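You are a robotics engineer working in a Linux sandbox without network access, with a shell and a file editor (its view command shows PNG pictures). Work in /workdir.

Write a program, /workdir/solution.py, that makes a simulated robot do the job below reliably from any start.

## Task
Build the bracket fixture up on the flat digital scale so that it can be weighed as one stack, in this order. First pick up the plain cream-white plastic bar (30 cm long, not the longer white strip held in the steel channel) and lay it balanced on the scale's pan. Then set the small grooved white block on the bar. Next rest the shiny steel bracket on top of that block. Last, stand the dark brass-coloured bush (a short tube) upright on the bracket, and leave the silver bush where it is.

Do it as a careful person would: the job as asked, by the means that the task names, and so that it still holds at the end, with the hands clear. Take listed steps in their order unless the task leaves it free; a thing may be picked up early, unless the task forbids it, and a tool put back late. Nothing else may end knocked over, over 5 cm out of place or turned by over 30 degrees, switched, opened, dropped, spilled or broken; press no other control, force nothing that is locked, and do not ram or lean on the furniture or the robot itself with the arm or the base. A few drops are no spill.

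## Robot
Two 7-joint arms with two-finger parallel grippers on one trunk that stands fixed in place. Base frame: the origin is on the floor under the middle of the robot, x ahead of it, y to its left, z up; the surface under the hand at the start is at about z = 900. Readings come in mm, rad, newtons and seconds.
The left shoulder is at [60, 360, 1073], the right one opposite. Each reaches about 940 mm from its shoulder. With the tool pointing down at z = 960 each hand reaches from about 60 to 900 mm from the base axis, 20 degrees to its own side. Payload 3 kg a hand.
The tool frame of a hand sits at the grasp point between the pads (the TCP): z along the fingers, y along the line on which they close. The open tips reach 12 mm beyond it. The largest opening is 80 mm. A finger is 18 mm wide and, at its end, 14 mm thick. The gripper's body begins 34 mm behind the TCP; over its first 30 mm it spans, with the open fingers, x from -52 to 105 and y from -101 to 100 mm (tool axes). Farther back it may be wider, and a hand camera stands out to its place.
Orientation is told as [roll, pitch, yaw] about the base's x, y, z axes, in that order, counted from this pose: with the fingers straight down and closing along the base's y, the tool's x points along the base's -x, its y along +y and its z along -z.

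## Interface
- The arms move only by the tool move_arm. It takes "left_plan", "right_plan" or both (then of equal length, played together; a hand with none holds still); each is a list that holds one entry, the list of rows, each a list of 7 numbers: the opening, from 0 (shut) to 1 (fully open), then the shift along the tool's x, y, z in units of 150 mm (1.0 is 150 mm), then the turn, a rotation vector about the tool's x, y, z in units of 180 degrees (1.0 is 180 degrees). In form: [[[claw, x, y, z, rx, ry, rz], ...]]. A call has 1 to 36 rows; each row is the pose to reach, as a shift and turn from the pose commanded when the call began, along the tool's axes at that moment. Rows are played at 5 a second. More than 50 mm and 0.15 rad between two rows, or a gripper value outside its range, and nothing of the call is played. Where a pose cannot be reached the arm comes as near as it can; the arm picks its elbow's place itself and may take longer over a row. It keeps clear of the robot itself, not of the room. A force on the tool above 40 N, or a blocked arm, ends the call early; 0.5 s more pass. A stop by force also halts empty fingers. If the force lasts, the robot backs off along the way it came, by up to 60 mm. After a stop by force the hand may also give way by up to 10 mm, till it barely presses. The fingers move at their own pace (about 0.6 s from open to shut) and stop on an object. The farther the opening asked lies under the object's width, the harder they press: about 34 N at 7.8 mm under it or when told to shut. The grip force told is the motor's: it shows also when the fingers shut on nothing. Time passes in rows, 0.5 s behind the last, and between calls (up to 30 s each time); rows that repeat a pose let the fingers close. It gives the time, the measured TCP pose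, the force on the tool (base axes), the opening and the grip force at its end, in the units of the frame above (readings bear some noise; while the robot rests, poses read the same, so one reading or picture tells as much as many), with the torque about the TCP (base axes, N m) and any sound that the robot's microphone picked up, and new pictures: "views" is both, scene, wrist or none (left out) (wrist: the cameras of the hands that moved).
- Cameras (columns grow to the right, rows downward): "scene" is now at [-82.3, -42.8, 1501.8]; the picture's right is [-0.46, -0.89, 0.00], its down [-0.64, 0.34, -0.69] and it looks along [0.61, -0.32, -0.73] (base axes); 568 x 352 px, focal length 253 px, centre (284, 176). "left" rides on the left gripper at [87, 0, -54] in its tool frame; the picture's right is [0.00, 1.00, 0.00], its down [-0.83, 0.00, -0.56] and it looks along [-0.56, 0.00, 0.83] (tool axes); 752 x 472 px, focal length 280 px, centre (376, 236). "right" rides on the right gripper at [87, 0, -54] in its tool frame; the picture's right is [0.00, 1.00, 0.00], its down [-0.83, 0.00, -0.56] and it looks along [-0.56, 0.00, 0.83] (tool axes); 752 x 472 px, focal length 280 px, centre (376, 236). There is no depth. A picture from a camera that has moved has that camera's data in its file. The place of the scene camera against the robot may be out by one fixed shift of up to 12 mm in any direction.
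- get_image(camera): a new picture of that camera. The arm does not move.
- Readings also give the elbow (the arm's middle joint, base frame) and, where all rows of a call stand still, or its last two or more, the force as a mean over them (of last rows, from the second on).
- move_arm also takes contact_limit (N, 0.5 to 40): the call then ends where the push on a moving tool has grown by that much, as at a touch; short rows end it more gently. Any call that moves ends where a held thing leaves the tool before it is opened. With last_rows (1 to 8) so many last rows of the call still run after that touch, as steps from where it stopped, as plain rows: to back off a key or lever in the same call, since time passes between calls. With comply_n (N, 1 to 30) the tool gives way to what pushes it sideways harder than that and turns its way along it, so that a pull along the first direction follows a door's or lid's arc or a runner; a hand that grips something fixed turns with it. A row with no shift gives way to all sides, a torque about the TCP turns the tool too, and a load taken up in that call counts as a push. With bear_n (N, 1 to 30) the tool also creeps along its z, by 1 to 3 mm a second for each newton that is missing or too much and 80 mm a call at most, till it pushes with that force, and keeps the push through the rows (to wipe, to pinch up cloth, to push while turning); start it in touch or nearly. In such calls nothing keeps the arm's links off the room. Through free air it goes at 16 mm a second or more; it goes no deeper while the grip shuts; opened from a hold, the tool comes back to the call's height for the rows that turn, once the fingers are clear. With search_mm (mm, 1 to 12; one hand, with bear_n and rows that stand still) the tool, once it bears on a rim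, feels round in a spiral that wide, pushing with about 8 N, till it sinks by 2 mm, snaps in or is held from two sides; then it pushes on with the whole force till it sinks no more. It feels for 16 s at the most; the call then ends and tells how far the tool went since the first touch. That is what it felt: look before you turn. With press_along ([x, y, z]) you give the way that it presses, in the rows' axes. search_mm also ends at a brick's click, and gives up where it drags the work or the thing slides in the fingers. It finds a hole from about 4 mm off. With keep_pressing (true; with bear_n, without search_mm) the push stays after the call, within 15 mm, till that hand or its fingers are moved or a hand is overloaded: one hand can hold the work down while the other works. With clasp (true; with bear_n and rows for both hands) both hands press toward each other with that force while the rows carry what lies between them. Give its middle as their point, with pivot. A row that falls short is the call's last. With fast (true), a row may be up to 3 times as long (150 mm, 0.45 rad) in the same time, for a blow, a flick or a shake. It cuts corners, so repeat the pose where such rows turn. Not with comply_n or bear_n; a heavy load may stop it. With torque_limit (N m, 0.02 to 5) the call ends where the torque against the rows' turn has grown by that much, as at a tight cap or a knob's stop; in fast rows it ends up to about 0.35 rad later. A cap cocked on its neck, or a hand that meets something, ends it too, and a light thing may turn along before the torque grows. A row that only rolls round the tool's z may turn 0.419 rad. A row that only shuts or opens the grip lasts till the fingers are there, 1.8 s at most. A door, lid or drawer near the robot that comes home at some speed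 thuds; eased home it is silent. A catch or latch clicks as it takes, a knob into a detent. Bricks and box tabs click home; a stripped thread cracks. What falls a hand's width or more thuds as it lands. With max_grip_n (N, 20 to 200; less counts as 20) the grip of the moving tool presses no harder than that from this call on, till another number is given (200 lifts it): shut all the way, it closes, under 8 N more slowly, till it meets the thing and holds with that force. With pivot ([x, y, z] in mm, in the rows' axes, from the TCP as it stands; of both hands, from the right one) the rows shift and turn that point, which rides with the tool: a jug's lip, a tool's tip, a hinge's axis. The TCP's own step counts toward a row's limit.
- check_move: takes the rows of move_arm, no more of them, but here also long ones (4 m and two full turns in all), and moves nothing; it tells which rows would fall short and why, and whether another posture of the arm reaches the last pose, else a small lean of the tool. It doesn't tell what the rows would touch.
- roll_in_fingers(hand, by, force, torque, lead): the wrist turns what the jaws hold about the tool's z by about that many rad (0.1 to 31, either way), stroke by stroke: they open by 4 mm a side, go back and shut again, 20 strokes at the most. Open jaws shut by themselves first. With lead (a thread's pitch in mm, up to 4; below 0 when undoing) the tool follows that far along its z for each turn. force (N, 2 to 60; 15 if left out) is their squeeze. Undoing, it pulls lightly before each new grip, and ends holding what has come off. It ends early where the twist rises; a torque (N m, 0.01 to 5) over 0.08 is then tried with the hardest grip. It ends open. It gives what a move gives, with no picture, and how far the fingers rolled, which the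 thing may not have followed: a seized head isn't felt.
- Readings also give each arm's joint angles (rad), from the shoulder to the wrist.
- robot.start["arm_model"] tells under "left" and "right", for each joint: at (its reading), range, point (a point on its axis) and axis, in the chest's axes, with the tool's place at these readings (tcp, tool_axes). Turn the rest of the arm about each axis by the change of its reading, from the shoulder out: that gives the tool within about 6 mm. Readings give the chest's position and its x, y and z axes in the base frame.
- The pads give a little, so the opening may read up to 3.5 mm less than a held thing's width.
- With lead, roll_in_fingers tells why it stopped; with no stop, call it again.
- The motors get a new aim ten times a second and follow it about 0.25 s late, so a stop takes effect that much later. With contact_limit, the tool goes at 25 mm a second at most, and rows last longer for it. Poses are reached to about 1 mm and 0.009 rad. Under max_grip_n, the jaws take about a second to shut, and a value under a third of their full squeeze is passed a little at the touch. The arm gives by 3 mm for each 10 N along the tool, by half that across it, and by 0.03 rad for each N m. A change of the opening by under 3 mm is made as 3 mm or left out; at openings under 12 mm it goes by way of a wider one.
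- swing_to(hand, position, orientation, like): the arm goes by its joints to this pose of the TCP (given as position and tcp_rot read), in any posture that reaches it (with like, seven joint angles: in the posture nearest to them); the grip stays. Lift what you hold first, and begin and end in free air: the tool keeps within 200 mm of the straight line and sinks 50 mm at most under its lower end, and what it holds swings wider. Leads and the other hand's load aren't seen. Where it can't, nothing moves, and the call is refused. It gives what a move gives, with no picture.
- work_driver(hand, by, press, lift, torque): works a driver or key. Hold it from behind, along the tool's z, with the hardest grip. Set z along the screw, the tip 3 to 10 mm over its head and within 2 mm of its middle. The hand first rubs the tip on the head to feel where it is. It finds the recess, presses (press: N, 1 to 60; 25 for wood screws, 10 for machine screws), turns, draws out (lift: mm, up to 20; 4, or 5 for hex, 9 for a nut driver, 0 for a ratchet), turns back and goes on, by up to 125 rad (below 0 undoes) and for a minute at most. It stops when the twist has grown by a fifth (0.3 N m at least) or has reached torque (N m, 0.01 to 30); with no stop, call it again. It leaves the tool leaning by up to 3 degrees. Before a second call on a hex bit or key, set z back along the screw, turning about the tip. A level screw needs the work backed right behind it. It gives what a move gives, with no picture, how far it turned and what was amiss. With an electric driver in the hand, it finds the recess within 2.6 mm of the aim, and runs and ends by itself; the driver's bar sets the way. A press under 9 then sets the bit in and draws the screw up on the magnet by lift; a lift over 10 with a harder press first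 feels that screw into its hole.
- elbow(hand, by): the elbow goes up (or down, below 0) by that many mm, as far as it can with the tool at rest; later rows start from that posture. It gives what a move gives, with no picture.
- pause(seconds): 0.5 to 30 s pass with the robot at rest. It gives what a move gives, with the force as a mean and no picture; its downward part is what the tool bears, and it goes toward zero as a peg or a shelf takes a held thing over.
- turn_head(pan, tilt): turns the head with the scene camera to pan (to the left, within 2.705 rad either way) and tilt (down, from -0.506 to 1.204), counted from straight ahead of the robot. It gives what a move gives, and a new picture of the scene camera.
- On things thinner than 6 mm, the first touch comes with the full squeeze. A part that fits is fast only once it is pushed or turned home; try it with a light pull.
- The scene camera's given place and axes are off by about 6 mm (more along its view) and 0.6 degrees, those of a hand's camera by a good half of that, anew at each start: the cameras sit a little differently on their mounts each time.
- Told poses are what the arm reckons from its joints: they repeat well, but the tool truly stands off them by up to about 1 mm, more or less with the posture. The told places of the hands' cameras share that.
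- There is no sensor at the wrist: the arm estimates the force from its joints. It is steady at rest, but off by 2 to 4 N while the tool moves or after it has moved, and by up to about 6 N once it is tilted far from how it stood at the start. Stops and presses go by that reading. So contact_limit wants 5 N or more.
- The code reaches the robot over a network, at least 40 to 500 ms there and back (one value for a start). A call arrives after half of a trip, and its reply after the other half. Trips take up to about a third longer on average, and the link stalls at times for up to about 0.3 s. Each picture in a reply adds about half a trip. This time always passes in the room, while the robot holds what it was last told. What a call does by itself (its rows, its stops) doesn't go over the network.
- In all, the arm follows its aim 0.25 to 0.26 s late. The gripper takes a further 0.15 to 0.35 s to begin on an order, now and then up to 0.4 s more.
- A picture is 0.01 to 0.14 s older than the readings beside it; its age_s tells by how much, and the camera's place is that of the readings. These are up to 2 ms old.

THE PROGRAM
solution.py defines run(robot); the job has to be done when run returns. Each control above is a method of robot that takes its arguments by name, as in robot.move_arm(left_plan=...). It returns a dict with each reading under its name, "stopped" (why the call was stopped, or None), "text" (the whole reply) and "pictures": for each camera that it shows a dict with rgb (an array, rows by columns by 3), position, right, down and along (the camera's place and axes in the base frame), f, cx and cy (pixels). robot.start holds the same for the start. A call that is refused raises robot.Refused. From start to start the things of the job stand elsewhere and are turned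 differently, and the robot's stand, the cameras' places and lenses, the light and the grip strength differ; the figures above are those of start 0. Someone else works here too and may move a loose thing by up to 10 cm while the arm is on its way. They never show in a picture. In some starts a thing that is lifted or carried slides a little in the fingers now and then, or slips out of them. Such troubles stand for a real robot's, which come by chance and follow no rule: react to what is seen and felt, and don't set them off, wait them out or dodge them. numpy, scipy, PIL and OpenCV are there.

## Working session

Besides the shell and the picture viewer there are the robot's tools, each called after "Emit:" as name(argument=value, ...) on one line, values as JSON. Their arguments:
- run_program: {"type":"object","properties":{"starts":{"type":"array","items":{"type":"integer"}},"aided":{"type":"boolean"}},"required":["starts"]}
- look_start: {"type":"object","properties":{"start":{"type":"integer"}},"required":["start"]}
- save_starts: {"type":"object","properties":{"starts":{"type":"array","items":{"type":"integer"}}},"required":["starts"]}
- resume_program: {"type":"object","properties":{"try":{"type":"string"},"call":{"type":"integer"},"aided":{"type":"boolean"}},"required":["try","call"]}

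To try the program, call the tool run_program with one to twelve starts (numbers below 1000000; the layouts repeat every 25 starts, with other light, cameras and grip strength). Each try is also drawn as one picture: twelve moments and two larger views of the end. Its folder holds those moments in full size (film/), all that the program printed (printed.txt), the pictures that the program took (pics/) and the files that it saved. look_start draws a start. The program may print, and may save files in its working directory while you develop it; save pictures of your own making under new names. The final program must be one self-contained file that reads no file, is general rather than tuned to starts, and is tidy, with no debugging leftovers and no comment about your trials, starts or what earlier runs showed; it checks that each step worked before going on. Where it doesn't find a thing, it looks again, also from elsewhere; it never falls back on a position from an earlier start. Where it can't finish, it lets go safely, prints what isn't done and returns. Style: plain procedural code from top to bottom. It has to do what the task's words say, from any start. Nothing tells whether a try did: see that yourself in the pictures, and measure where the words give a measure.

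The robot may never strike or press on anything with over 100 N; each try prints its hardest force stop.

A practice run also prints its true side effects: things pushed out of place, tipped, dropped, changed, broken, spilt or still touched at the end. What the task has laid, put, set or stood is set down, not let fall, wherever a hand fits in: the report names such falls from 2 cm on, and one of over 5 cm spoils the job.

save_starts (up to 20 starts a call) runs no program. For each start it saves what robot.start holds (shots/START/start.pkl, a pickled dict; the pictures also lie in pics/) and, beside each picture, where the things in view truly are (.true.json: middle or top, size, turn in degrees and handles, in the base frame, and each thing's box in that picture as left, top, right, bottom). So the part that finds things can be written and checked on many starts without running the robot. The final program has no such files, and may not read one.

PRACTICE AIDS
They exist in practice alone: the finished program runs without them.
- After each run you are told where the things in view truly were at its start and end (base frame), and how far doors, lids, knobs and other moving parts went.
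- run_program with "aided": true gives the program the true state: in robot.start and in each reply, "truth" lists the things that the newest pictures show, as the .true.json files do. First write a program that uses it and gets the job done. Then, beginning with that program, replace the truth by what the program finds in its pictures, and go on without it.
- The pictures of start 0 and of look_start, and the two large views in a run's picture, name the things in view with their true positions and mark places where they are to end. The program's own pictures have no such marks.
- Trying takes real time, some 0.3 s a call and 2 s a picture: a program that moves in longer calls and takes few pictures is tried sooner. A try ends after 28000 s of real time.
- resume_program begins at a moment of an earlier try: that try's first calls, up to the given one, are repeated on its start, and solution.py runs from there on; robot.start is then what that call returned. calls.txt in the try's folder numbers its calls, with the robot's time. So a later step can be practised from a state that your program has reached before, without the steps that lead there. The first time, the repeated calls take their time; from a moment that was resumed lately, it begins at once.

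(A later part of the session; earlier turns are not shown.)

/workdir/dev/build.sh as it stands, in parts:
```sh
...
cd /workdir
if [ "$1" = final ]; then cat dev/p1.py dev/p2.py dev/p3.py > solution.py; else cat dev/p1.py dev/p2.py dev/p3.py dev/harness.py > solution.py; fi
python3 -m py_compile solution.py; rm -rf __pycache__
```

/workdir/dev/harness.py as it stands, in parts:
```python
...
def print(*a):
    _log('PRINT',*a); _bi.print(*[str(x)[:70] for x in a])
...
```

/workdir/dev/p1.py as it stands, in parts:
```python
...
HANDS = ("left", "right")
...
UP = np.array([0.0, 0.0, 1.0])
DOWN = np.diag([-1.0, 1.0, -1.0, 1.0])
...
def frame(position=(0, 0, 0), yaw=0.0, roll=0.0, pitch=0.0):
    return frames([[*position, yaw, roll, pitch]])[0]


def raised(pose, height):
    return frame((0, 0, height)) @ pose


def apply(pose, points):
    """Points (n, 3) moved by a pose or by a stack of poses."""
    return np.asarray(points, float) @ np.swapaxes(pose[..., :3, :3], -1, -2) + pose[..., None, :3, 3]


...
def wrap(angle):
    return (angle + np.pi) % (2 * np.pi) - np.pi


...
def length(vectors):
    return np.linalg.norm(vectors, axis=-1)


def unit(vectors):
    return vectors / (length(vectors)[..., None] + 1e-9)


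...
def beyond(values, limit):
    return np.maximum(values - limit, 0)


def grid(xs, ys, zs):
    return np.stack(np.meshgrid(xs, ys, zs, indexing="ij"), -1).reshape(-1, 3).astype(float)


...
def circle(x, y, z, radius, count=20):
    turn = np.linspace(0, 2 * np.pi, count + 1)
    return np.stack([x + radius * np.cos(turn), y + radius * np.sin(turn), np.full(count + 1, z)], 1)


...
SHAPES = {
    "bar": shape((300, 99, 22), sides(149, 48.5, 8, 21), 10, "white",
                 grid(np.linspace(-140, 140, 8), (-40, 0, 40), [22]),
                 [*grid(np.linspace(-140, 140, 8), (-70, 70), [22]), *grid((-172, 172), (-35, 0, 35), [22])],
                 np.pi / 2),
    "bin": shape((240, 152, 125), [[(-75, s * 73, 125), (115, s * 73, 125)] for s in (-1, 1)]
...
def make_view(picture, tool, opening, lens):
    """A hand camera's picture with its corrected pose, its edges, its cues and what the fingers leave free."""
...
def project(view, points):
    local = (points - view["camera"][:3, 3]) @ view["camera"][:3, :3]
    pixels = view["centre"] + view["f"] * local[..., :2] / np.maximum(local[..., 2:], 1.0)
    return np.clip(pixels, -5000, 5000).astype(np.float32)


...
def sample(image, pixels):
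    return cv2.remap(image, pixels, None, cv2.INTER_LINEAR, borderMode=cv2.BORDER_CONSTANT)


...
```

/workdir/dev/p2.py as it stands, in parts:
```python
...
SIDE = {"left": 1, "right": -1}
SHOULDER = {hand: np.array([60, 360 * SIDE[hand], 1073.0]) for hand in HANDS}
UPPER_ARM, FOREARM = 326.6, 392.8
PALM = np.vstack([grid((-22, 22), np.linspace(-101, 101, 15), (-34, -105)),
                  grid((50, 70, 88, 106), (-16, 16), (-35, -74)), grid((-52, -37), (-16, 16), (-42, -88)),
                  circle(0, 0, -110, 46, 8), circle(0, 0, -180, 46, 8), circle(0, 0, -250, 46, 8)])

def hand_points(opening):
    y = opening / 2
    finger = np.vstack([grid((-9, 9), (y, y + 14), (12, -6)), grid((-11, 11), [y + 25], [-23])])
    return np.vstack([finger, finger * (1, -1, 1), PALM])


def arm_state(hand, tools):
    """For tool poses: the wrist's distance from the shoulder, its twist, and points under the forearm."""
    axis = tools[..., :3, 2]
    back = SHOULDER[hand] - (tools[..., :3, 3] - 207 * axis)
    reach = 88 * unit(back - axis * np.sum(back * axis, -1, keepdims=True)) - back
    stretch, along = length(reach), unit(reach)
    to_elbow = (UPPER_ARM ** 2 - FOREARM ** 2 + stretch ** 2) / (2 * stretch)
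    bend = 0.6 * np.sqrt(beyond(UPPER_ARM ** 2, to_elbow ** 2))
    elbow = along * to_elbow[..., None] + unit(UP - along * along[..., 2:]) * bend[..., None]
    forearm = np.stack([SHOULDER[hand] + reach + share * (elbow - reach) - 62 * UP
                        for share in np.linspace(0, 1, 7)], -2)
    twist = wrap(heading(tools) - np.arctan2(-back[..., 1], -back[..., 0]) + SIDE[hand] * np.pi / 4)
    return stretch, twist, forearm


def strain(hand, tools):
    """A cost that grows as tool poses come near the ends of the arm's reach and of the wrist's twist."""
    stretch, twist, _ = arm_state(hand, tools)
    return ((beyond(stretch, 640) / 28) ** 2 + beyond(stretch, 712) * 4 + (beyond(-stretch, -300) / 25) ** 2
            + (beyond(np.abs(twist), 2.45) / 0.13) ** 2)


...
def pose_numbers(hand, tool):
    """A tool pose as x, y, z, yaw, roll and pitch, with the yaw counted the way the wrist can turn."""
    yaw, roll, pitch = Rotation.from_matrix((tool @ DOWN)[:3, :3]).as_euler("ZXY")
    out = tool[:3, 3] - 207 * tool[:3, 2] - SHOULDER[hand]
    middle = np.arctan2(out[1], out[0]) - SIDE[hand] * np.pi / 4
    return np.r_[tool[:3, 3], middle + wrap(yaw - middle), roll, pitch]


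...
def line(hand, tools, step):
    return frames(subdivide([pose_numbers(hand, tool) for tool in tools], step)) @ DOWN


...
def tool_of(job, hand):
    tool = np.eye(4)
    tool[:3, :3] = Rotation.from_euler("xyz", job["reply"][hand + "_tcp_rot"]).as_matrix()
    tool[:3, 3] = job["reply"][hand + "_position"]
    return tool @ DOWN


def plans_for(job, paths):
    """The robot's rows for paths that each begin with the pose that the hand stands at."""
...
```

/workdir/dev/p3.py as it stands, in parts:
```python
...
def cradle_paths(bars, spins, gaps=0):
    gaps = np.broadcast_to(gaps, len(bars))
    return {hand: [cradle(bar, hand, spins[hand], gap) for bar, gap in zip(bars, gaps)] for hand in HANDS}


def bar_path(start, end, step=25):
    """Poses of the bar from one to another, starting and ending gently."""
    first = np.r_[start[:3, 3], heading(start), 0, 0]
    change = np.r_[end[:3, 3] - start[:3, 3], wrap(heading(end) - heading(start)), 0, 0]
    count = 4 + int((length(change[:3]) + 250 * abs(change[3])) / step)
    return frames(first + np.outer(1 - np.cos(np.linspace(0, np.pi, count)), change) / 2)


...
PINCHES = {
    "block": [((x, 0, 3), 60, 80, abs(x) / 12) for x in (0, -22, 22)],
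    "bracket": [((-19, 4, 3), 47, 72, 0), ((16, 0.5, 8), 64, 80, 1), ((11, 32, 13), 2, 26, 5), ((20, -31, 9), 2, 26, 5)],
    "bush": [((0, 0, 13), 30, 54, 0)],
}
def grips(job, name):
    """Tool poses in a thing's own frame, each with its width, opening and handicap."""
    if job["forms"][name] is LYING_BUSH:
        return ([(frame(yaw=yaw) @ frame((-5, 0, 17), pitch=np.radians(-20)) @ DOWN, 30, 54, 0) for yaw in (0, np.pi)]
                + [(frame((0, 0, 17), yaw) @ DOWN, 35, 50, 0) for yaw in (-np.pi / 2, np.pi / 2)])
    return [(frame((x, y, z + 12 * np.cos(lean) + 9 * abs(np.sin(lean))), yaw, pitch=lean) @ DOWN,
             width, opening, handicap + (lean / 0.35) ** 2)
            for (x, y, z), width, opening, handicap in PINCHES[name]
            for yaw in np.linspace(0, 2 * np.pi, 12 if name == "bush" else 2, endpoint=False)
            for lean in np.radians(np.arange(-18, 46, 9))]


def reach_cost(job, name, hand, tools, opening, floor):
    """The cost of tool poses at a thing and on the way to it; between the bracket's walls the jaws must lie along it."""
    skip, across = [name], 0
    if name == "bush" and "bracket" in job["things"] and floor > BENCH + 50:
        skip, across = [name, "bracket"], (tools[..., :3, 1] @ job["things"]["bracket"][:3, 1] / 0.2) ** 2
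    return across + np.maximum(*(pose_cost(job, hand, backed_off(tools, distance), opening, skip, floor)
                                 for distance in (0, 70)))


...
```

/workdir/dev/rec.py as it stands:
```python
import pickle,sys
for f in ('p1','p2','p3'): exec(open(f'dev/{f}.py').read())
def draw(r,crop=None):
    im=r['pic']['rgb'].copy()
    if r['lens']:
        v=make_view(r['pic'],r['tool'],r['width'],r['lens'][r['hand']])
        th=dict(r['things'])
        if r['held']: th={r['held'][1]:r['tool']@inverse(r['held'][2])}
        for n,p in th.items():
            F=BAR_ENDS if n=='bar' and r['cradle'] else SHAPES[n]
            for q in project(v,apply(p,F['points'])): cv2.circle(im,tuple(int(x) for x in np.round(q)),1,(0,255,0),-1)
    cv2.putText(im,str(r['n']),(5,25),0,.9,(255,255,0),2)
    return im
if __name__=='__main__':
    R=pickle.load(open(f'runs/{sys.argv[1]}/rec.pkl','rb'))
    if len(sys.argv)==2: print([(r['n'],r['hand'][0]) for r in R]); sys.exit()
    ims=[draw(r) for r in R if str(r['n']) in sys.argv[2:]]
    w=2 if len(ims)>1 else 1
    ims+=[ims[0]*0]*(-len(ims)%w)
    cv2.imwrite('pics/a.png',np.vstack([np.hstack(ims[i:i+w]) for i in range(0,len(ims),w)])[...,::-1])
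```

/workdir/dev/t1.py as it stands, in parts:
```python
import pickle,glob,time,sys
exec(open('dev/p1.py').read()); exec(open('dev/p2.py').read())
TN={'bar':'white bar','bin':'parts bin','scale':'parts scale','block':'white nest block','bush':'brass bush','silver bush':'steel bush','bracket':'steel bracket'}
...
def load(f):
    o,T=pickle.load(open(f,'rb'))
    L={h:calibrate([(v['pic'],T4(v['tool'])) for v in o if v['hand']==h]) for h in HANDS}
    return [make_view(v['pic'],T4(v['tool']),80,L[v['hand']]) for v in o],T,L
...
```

View /workdir/runs/010_start14/film.png

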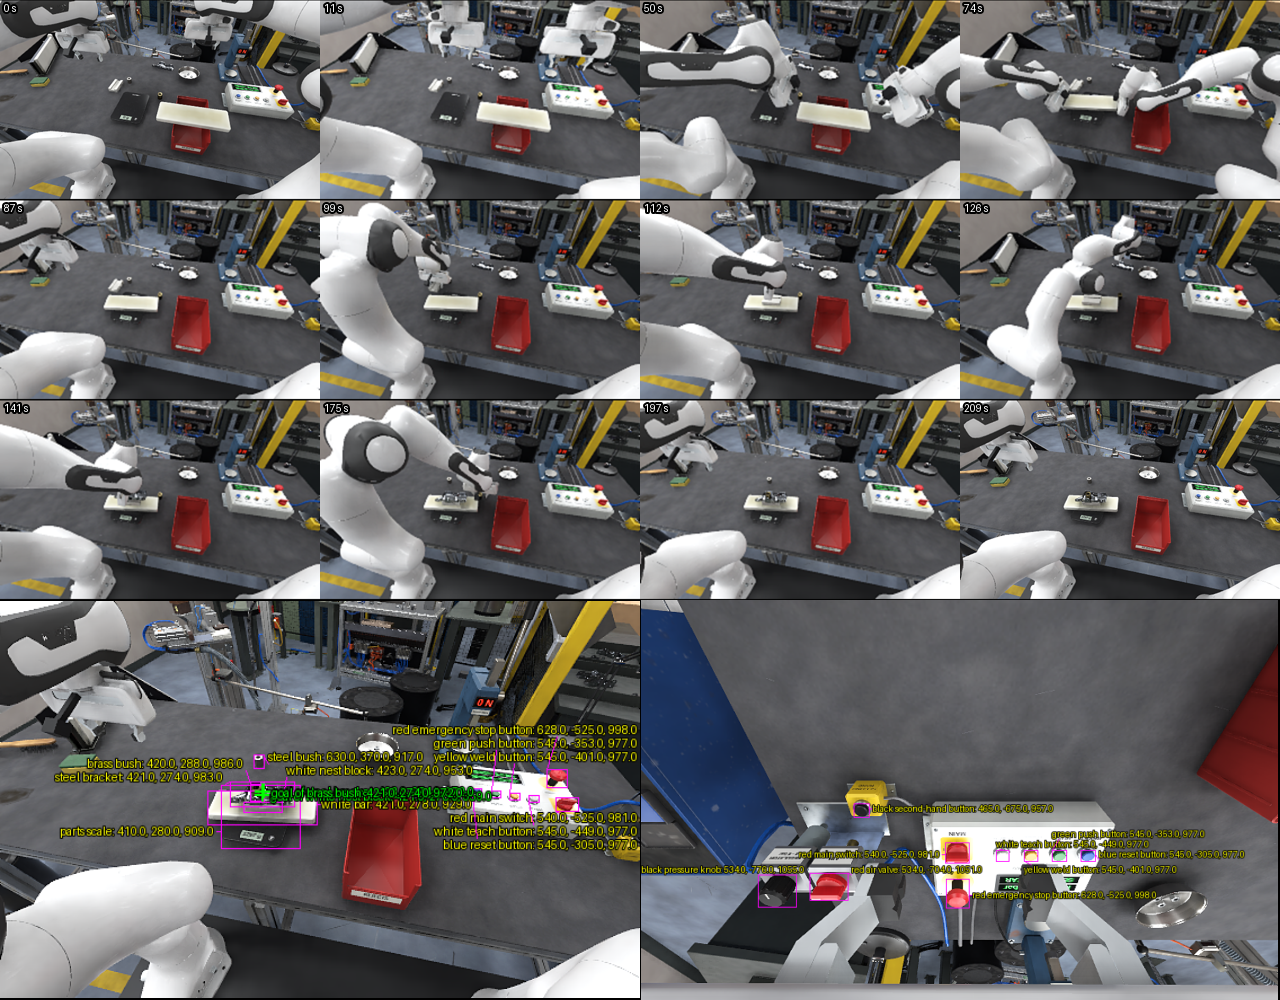

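```bash
cd /workdir && grep -h cradle runs/01*/log.txt runs/009*/log.txt | cut -c1-170; for r in 010_start0 010_start1 010_start9 010_start14 010_start16; do python3 - <<E
import pickle
R=pickle.load(open('runs/$r/rec.pkl','rb'))
print('$r',[(r['n'],r['hand'][0],r['cradle'][r['hand']]>1) for r in R if r['cradle']])
E
done
python3 - <<'E'
import pickle,sys
sys.argv=['x']
exec(open('dev/rec.py').read().split("if __name__")[0])
ims=[]
for r in ('010_start0','010_start9'):
    R=pickle.load(open(f'runs/{r}/rec.pkl','rb'))
    ims.append(np.hstack([draw(x) for x in R if x['cradle']][:2]))
cv2.imwrite('pics/a.png',np.vstack(ims)[...,::-1])
E
```

```text
[25 76s] cradle  err [1.4 1.4 3. ] true y-15.0 t90 z[1075.0, 1101.0] [[-8.1, 4.9, -6.9], [10.4, -3.8, -2.5]]
[25 71s] cradle  err [0.7 0.5 5. ] true y-15.0 t89 z[1074.0, 1099.0] [[-9.6, 3.9, -3.9], [10.1, -4.5, -3.1]]
[27 68s] cradle  err [2.1 1.5 2. ] true y-83.0 t91 z[1076.0, 1102.0] [[-3.1, 8.9, -2.4], [1.1, -8.6, -4.0]]
[25 72s] cradle  err [-2.3  1.3  4. ] true y-8.0 t90 z[1071.0, 1102.0] [[-10.6, 2.7, -2.3], [11.0, -4.5, -3.6]]
[26 68s] cradle  err [-0.  -0.9 -3. ] true y-91.0 t90 z[1082.0, 1106.0] [[-0.3, 2.6, -3.1], [0.5, -4.5, -2.8]]
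[24 68s] cradle  err [-0.7 -0.   3. ] true y-67.0 t89 z[1073.0, 1104.0] [[-1.2, 4.8, -3.4], [1.7, -4.8, -5.1]]
010_start0 [(24, 'l', np.False_), (25, 'r', np.False_)]
010_start1 [(24, 'l', np.False_), (25, 'r', np.False_)]
010_start9 [(23, 'l', np.False_), (24, 'r', np.True_)]
010_start14 [(26, 'l', np.False_), (27, 'r', np.False_)]
010_start16 [(24, 'l', np.False_), (25, 'r', np.True_)]
```

View /workdir/pics/a.png

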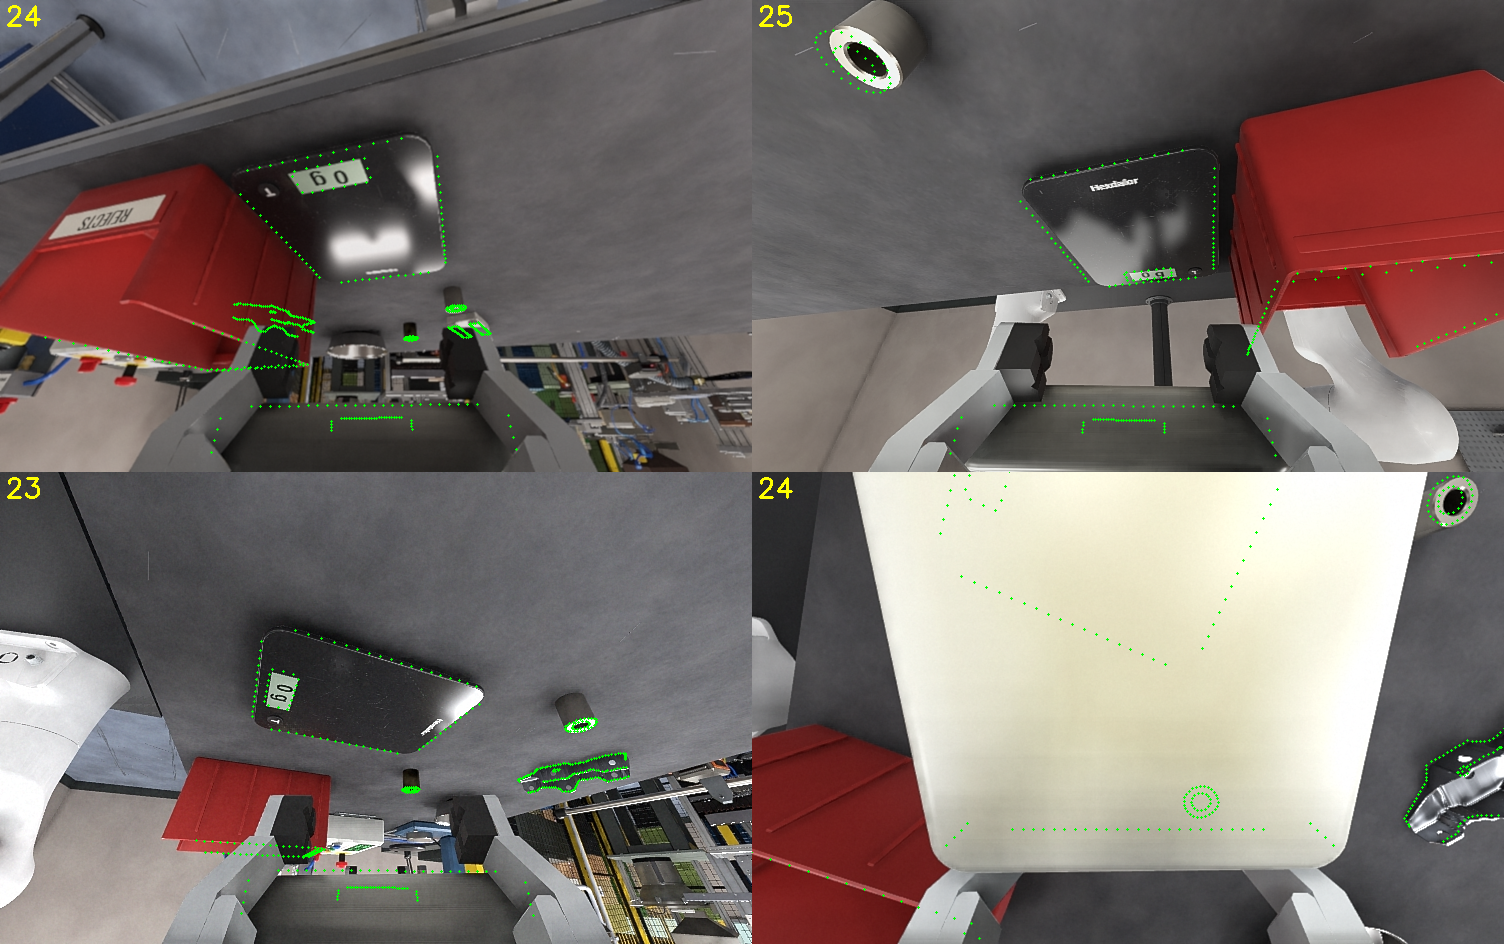

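```bash
cd /workdir && cp -r dev dev_bak1 && python3 - <<'E'
import re
p=open('dev/p2.py').read()
old=p[p.index('PALM = '):p.index('def hand_points')]
new='''PALM = np.vstack([grid((-22, 0, 22), np.linspace(-101, 101, 15), [-34]), grid((-22, 22), np.linspace(-101, 101, 7), [-105]),
                  grid((46, 70, 88, 106), (-16, 16), (-35, -74)), grid((-52, -42, -32), (-16, 16), (-42, -88)),
                  circle(0, 0, -110, 46, 8), circle(0, 0, -180, 46, 8), circle(0, 0, -250, 46, 8)])


'''
p=p.replace(old,new)
old=p[p.index('def arm_state'):p.index('def strain')]
new='''def arm_state(hand, tools):
    """For tool poses: the wrist's distance from the shoulder, its twist, and points under the forearm."""
    axis = tools[..., :3, 2]
    flange, elbow = tools[..., :3, 3] - 207 * axis, SHOULDER[hand]
    for _ in range(2):
        out = unit(np.cross(axis, np.cross(flange - elbow, axis)))
        wrist = flange - 88 * out
        stretch, along = length(wrist - SHOULDER[hand]), unit(wrist - SHOULDER[hand])
        to_elbow = (UPPER_ARM ** 2 - FOREARM ** 2 + stretch ** 2) / (2 * stretch)
        bend = 0.6 * np.sqrt(beyond(UPPER_ARM ** 2, to_elbow ** 2))
        elbow = SHOULDER[hand] + along * to_elbow[..., None] + unit(UP - along * along[..., 2:]) * bend[..., None]
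    forearm = np.stack([wrist + share * (elbow - wrist) - 62 * UP for share in np.linspace(0, 1, 7)], -2)
    twist = SIDE[hand] * np.pi / 4 - np.arctan2(np.sum(out * tools[..., :3, 1], -1), -np.sum(out * tools[..., :3, 0], -1))
    return stretch, wrap(twist), forearm


'''
p=p.replace(old,new)
p=p.replace('''    middle = np.arctan2(out[1], out[0]) - SIDE[hand] * np.pi / 4
    return np.r_[tool[:3, 3], middle + wrap(yaw - middle), roll, pitch]''','''    about = np.arctan2(out[1], out[0]) - SIDE[hand] * np.pi / 4 + arm_state(hand, tool)[1]
    return np.r_[tool[:3, 3], about + wrap(yaw - about), roll, pitch]''')
open('dev/p2.py','w').write(p)
p=open('dev/p3.py').read()
p=re.sub(r'BAR_RIM = .*\n','BAR_UNDERSIDE = grid(np.linspace(-150, 150, 21), np.linspace(-50, 50, 7), [0])\n',p).replace('BAR_RIM','BAR_UNDERSIDE')
p=p.replace('[((-19, 4, 3), 47, 72, 0), ((16, 0.5, 8), 64, 80, 1), ((11, 32, 13), 2, 26, 5), ((20, -31, 9), 2, 26, 5)]','[((16, 0.5, 8), 64, 80, 0), ((11, 32, 13), 2, 26, 5), ((20, -31, 9), 2, 26, 5)]')
old=p[p.index('    return [(frame((x, y, z + 12'):p.index('def reach_cost')]
new='''    options = [(frame((x, y, z + 12 * np.cos(lean) + 9 * abs(np.sin(lean))), yaw, pitch=lean) @ DOWN,
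                width, opening, handicap + (lean / 0.35) ** 2)
               for (x, y, z), width, opening, handicap in PINCHES[name]
               for yaw in np.linspace(0, 2 * np.pi, 12 if name == "bush" else 2, endpoint=False)
               for lean in np.radians(np.arange(-18, 46, 9))]
    room = SHAPES[name]["size"] * (0.5, 0.5, 1) + 6
    return [option for option in options if np.any(np.abs(apply(option[0], PALM)) > room, 1).all()]


'''
p=p.replace(old,new)
open('dev/p3.py','w').write(p)
t=open('dev/t4.py').read().replace('BAR_RIM','BAR_UNDERSIDE')
open('dev/t4.py','w').write(t)
E
head -c 900 runs/010_start0/calls.txt; (python3 dev/t4.py $(seq 0 12) > /tmp/a.txt &  python3 dev/t4.py $(seq 13 24) > /tmp/b.txt; wait); cat /tmp/a.txt /tmp/b.txt | sed 's/ | .*//'
```

```text
1 1.3 s move_arm
2 4.7 s move_arm
3 5.0 s get_image
4 5.5 s get_image
5 8.2 s move_arm
6 8.5 s get_image
7 9.0 s get_image
8 12.1 s move_arm
9 12.4 s get_image
10 12.9 s get_image
11 15.5 s move_arm
12 15.8 s get_image
13 16.3 s get_image
14 49.5 s move_arm
15 50.5 s check_move
16 55.5 s move_arm
17 55.8 s get_image
18 56.4 s get_image
19 64.9 s move_arm
20 66.9 s move_arm
21 69.8 s move_arm
22 75.0 s move_arm
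23 76.2 s move_arm
24 76.5 s get_image
25 77.0 s get_image
26 80.3 s move_arm
27 83.7 s move_arm
28 87.4 s move_arm
29 89.6 s move_arm
30 89.9 s get_image
31 90.5 s get_image
32 97.9 s move_arm
33 100.5 s move_arm
34 101.3 s check_move
35 101.9 s check_move
36 102.4 s check_move
37 102.9 s check_move
38 103.4 s check_move
39 104.0 s check_move
40 109.3 s move_arm
41 113.8 s move_arm
42 114.1 s get_image
43 115.8 s move_arm
44 118.8 s move_arm
45 120.2 s move_arm
46 122.2 s move_arm0: bar y165 sh[-8.  8.] [0, 0] rim24 l:c12 s330 t1.8 r:c11 s609 t1.8 
1: bar y165 sh[-8.  0.] [0, 0] rim75 l:c12 s314 t1.8 r:c26 s615 t1.7 
2: bar y-8 sh[0. 8.] [0, 0] rim49 l:c5 s581 t-2.1 r:c13 s476 t-2.4 
3: bar y82 sh[0. 0.] [0, 0] rim95 l:c56 s386 t-1.2 r:c41 s443 t0.1 
4: bar y90 sh[0. 0.] [0, 0] rim100 l:c62 s346 t-1.0 r:c62 s428 t0.4 
5: bar y90 sh[0. 0.] [0, 0] rim100 l:c62 s301 t-0.8 r:c40 s332 t0.6 
6: bar y172 sh[-8.  8.] [0, 1] rim53 l:c21 s336 t2.0 r:c5 s633 t-1.3 
7: bar y165 sh[-8.  0.] [0, 0] rim41 l:c12 s314 t1.8 r:c11 s615 t1.7 
8: bar y90 sh[0. 0.] [0, 0] rim84 l:c36 s354 t-1.1 r:c62 s459 t0.3 
9: bar y112 sh[0. 8.] [0, 0] rim65 l:c45 s314 t-0.2 r:c20 s478 t1.1 
10: bar y90 sh[0. 0.] [0, 0] rim100 l:c62 s303 t-1.1 r:c62 s411 t0.3 
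11: bar y165 sh[-8.  0.] [0, 0] rim26 l:c12 s354 t2.0 r:c11 s547 t1.8 
12: bar y105 sh[-8. -8.] [0, 0] rim22 l:c14 s297 t-1.0 r:c32 s532 t0.5 
13: bar y75 sh[-8.  0.] [0, 0] rim23 l:c19 s399 t-1.1 r:c6 s337 t0.2 
14: bar y-8 sh[-8.  8.] [0, 0] rim54 l:c5 s527 t-2.3 r:c21 s604 t-2.4 
15: bar y165 sh[-8.  0.] [0, 0] rim75 l:c12 s353 t1.8 r:c26 s601 t1.8 
16: bar y150 sh[-16.   0.] [0, 0] rim11 l:c10 s261 t1.3 r:c7 s570 t1.5 
17: bar y68 sh[0. 0.] [0, 0] rim85 l:c24 s389 t-1.2 r:c37 s283 t-0.1 
18: bar y165 sh[-8.  0.] [0, 1] rim38 l:c12 s407 t1.9 r:c11 s586 t-1.3 
19: bar y172 sh[-8. 16.] [0, 1] rim18 l:c21 s371 t2.0 r:c5 s619 t-1.3 
20: bar y90 sh[0. 0.] [0, 0] rim100 l:c62 s297 t-1.1 r:c62 s391 t0.3 
21: bar y75 sh[0. 0.] [0, 0] rim29 l:c47 s358 t-1.2 r:c6 s349 t-0.1 
22: bar y68 sh[0. 0.] [0, 0] rim85 l:c35 s436 t-1.2 r:c21 s342 t-0.1 
23: bar y-8 sh[-8.  8.] [0, 0] rim54 l:c5 s644 t-2.1 r:c21 s427 t-2.3 
24: bar y105 sh[0. 8.] [0, 1] rim100 l:c45 s270 t-0.6 r:c23 s436 t-2.4 
```

```bash
cd /workdir && cat > dev/x1.py <<'E'

import pickle
def run(robot):
    job = {"robot": robot, "reply": robot.start, "opening": dict.fromkeys(HANDS, 52), "things": {}, "forms": dict(SHAPES), "clutter": []}
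    f=open('log.txt','w')
    bar=frame((410,-300,1080),np.pi/2)
    for y in (144,):
      for hd in (-15,0,15,30,45,120,135,150,165):
        goal=frame((438,y,918),np.radians(hd))
        for sl in (0,np.pi):
            for sr in (0,np.pi):
                spins={'left':sl,'right':sr}
                above = raised(goal, bar[2, 3] - goal[2, 3])
                paths = cradle_paths([*bar_path(bar, above, 40), *bar_path(above, raised(goal, 8), 60)], spins)
                tw=[np.round(arm_state(h,np.array(paths[h]))[1][[0,-1]],1).tolist() for h in HANDS]
                if max(np.abs(arm_state(h,np.array(paths[h]))[1]).max() for h in HANDS)>2.95: continue
                lead_in = {hand: line(hand, [tool_of(job, hand), paths[hand][0]], 45) for hand in HANDS}
                count = max(len(path) for path in lead_in.values())
                P={hand: [*lead_in[hand], *[paths[hand][0]] * (count - len(lead_in[hand])), *paths[hand]] for hand in HANDS}
                n=len(P['left'])
                samples = {hand: np.array(path)[np.linspace(0, len(path) - 1, min(n, 36)).round().astype(int)] for hand, path in P.items()}
                t=robot.check_move(**plans_for(job, samples))['text']
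                print(y,hd,int(sl>1),int(sr>1),tw,count,n,t[:420].replace('\n',' // ') if 'fall short' in t else 'ok',file=f,flush=True)
    pickle.dump(robot.start.get('arm_model'),open('am.pkl','wb'))
E
cat dev/p1.py dev/p2.py dev/p3.py dev/x1.py > solution.py; sed -n 12,16p runs/010_start2/calls.txt
```

```text
12 11.9 s get_image
13 12.0 s get_image
14 44.9 s move_arm
15 45.7 s check_move
16 45.8 s check_move
```

Emit:
resume_program(try="010_start2", call=14)

```text
start 2: the program ran to its end; ended at 46 s after 13 calls; force stops 0; side effects: none; picture: runs/011_start2/film.png
truly, at the start (base frame, mm): white bar middle [410.0, -300.0, 1036.0], turned -90.0 degrees; parts scale pan top [438.0, 144.0, 918.0], turned -90.0 degrees; white nest block middle [616.0, 393.0, 913.0], turned -112.0 degrees; steel bracket middle [591.0, -67.0, 917.0], turned -28.0 degrees; brass bush middle [435.0, -5.0, 917.0], turned 142.0 degrees; parts bin middle [420.0, -300.0, 962.0], turned -90.0 degrees; parts scale middle [420.0, 144.0, 909.0], turned -90.0 degrees; steel bush middle [640.0, 234.0, 917.0], turned -90.0 degrees; parts scale tare button middle [334.0, 89.0, 919.0], slid to -0.0 (shut 0.0, open 2.0); blue reset button middle [645.0, -555.0, 977.0], slid to -0.0 (shut 0.0, open 4.0)
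truly, at the end (base frame, mm): white bar middle [410.0, -300.0, 1036.0], turned -90.0 degrees; parts scale pan top [438.0, 144.0, 918.0], turned -90.0 degrees; white nest block middle [616.0, 393.0, 913.0], turned -112.0 degrees; steel bracket middle [591.0, -67.0, 917.0], turned -28.0 degrees; brass bush middle [435.0, -5.0, 917.0], turned 142.0 degrees; parts bin middle [420.0, -300.0, 962.0], turned -90.0 degrees; blue reset button middle [645.0, -555.0, 977.0], slid to -0.0 (shut 0.0, open 4.0); green push button middle [645.0, -603.0, 977.0], slid to -0.0 (shut 0.0, open 4.0); yellow weld button middle [645.0, -651.0, 977.0], slid to -0.0 (shut 0.0, open 4.0); white teach button middle [645.0, -699.0, 977.0], slid to -0.0 (shut 0.0, open 4.0); sponge middle [600.0, 720.0, 916.0]
truly, parts that move: parts scale tare button slides from 0 (shut) to 2 (open) mm: -0 at the start, -0 to -0 on the way, -0 at the end; blue reset button slides from 0 (shut) to 4 (open) mm: -0 at the start, -0 to -0 on the way, -0 at the end; green push button slides from 0 (shut) to 4 (open) mm: -0 at the start, -0 to -0 on the way, -0 at the end; yellow weld button slides from 0 (shut) to 4 (open) mm: -0 at the start, -0 to -0 on the way, -0 at the end; white teach button slides from 0 (shut) to 4 (open) mm: -0 at the start, -0 to -0 on the way, -0 at the end
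```

```bash
cd /workdir && cut -c1-330 runs/011_start2/log.txt; python3 -c "
import pickle;a=pickle.load(open('shots/2/start.pkl','rb'))['arm_model'];print(a['left'])"
```

```text
144 -15 0 0 [[0.1, -2.2], [1.2, -2.5]] 17 49 left hand would fall short: row 26, 27, 28, 29, 30, 31, 32, 33, 34, 35 (row 26: the arm would meet the other arm; short by 4.0 mm and 1.379 rad; another posture of the arm reaches the last pose)
144 0 0 0 [[0.1, -2.0], [1.2, -2.2]] 17 47 left hand would fall short: row 31, 32, 33, 34, 35 (row 31: the arm would meet the other arm; short by 0.0 mm and 1.449 rad; another posture of the arm reaches the last pose)
144 15 0 0 [[0.1, -1.9], [1.2, -1.9]] 17 46 ok
144 30 0 0 [[0.1, -1.7], [1.2, -1.6]] 17 44 ok
144 45 0 0 [[0.1, -1.5], [1.2, -1.1]] 17 43 ok
144 120 0 0 [[0.1, -0.4], [1.2, 0.9]] 17 41 ok
144 120 0 1 [[0.1, -0.4], [-1.9, -2.3]] 17 41 ok
144 135 0 0 [[0.1, 0.1], [1.2, 1.1]] 17 43 left hand would fall short: row 33, 34, 35 (row 33: joint 2, 4 at its end (1 is at the shoulder); short by 40.0 mm and 0.0 rad; another posture of the arm reaches the last pose)
144 135 0 1 [[0.1, 0.1], [-1.9, -2.1]] 17 43 left hand would fall short: row 33, 34, 35 (row 33: joint 2, 4 at its end (1 is at the shoulder); short by 40.0 mm and 0.0 rad; another posture of the arm reaches the last pose)
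144 150 0 0 [[0.1, 0.8], [1.2, 1.3]] 17 44 left hand would fall short: row 33, 34, 35 (row 33: joint 2, 4 at its end (1 is at the shoulder); short by 71.0 mm and 0.0 rad; another posture of the arm reaches the last pose)
144 150 0 1 [[0.1, 0.8], [-1.9, -1.9]] 17 44 left hand would fall short: row 33, 34, 35 (row 33: joint 2, 4 at its end (1 is at the shoulder); short by 71.0 mm and 0.0 rad; another posture of the arm reaches the last pose)
144 165 0 0 [[0.1, 1.4], [1.2, 1.5]] 17 46 left hand would fall short: row 33, 34, 35 (row 33: joint 2, 4 at its end (1 is at the shoulder); short by 5.0 mm and 0.0 rad; another posture of the arm reaches the last pose)
144 165 0 1 [[0.1, 1.4], [-1.9, -1.7]] 17 46 left hand would fall short: row 33, 34, 35 (row 33: joint 2, 4 at its end (1 is at the shoulder); short by 5.0 mm and 0.0 rad; another posture of the arm reaches the last pose)
{'at': [0.12462, -0.33877, 0.15359, 2.01987, 0.05149, 1.45718, 0.26337], 'range': [[-2.86234, 2.86234], [-1.72788, 1.72788], [-2.86234, 2.86234], [0.10472, 3.03687], [-2.86234, 2.86234], [-0.57596, 3.12414], [-3.64774, 2.07694]], 'point': [[60.0, 360.0, 0.0], [60.0, 360.0, 0.0], [-44.2, 373.0, 298.0], [30.5, 351.0, 325.1], [406.8, 245.0, 363.4], [406.8, 245.0, 363.4], [491.7, 222.0, 256.3]], 'axis': [[0.0, 0.0, -1.0], [0.1242, 0.9923, 0.0], [0.3297, -0.0413, -0.9432], [0.266, 0.9626, 0.0509], [-0.9592, 0.259, 0.1136], [0.2607, 0.9654, -0.0003], [0.0004, 0.0002, 1.0]], 'slides': [False, False, False, False, False, False, False], 'tcp': [491.7, 222.0, 156.3], 'tool_axes': [[-1.0, 0.0004, 0.0004], [0.0004, 1.0, -0.0002], [-0.0004, -0.0002, -1.0]]}
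```

```bash
cd /workdir && cat > dev/t5.py <<'E'
import pickle,sys,glob
for f in ('p1','p2','p3'): exec(open(f'dev/{f}.py').read())
def stats(v,pts):
    px=project(v,pts)[None]; ok=sample(v['free'],px)[0]>.9
    if ok.mean()<.9: return None
    rgb=sample(v['rgb'],px)[0]; l=rgb.mean(1); t=rgb/(l[:,None]+.15)
    return np.r_[np.median(l),np.median(np.minimum(t[:,0],t[:,1])-t[:,2]),np.median(t[:,0]-t[:,1])]
for d in sorted(glob.glob('runs/01*/rec.pkl')):
    R=pickle.load(open(d,'rb')); A={'top':[],'bar':[]}
    for r in R:
        if not r['lens'] or r['cradle']: continue
        v=make_view(r['pic'],r['tool'],r['width'],r['lens'][r['hand']]); T=r['truth']
        if 'brass bush' in T and not r['held']:
            c=np.array(T['brass bush']['centre'],float)
            if length(c-v['camera'][:3,3])<330:
                s=stats(v,circle(c[0],c[1],c[2]+17.5,11.5,12)); 
                if s is not None: A['top'].append(s)
        t=T['white bar']; c=np.array(t['centre'],float)
        if length(c-v['camera'][:3,3])<330:
            s=stats(v,apply(frame(c,np.radians(t['yaw'])),grid((-120,-100,100,120),(-30,0,30),[11])))
            if s is not None: A['bar'].append(s)
    print(d[5:16])
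    for k in A: print('  ',k,' '.join('%.1f/%.2f/%.2f'%tuple(s) for s in A[k][:8]))
E
python3 dev/t5.py
```

```text
010_start0/
   top 0.3/0.27/0.12 0.3/0.27/0.12
   bar 2.1/0.11/-0.01 2.3/0.08/-0.03 2.3/0.01/-0.05 2.3/0.05/-0.05
010_start1/
   top 0.7/0.23/0.10 1.7/0.21/0.05 0.8/0.25/0.08 1.8/0.28/0.08 1.5/0.30/0.10 1.8/0.28/0.06 0.7/0.32/0.09 1.6/0.30/0.07
   bar 2.3/0.11/0.00 2.3/0.09/-0.03 2.6/0.03/-0.00 2.3/0.03/-0.04 2.0/0.02/-0.03 2.5/0.03/-0.01 2.4/0.05/-0.04 2.4/-0.02/-0.05
010_start14
   top 1.3/0.29/0.08 1.5/0.31/0.09 1.7/0.25/0.08 1.2/0.30/0.10 2.3/0.27/0.06 0.4/0.34/0.12 1.9/0.26/0.07
   bar 2.3/0.12/0.00 2.5/0.10/-0.00 2.5/0.12/-0.00 2.4/0.10/-0.00 2.3/0.06/-0.00 2.1/0.12/-0.00 2.7/0.01/-0.01 2.7/0.09/-0.01
010_start16
   top 2.5/0.11/-0.01 2.8/0.08/-0.02 2.7/0.03/-0.03 1.4/0.16/0.02 2.4/0.04/-0.03 2.4/0.12/-0.01 2.7/0.08/-0.03 2.4/-0.02/-0.04
   bar 2.3/0.06/-0.03 2.4/-0.03/-0.04 2.8/0.08/-0.02 2.6/0.01/-0.03 2.7/0.08/-0.02 2.6/-0.02/-0.03
010_start2/
   top 1.7/0.07/0.03 2.1/0.14/0.00 1.5/0.06/0.02 1.5/0.07/0.01 2.3/0.14/0.00 2.2/0.08/-0.01 1.8/0.18/0.02
   bar 2.2/0.12/0.00 2.2/0.11/-0.00 2.3/0.12/-0.00 2.4/0.01/-0.02 2.3/0.12/0.00 2.1/0.12/-0.00 2.4/0.09/-0.01 2.4/0.07/-0.01
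010_start9/
   top 2.1/0.25/0.06 1.2/0.30/0.10 1.4/0.30/0.10 1.2/0.31/0.11 1.4/0.30/0.10
   bar 2.2/0.12/0.01 2.4/0.06/-0.00 2.2/0.11/0.00 2.0/0.11/0.00 2.3/0.11/0.00 2.2/0.10/-0.00 2.5/0.03/-0.01 2.5/0.03/-0.01
```

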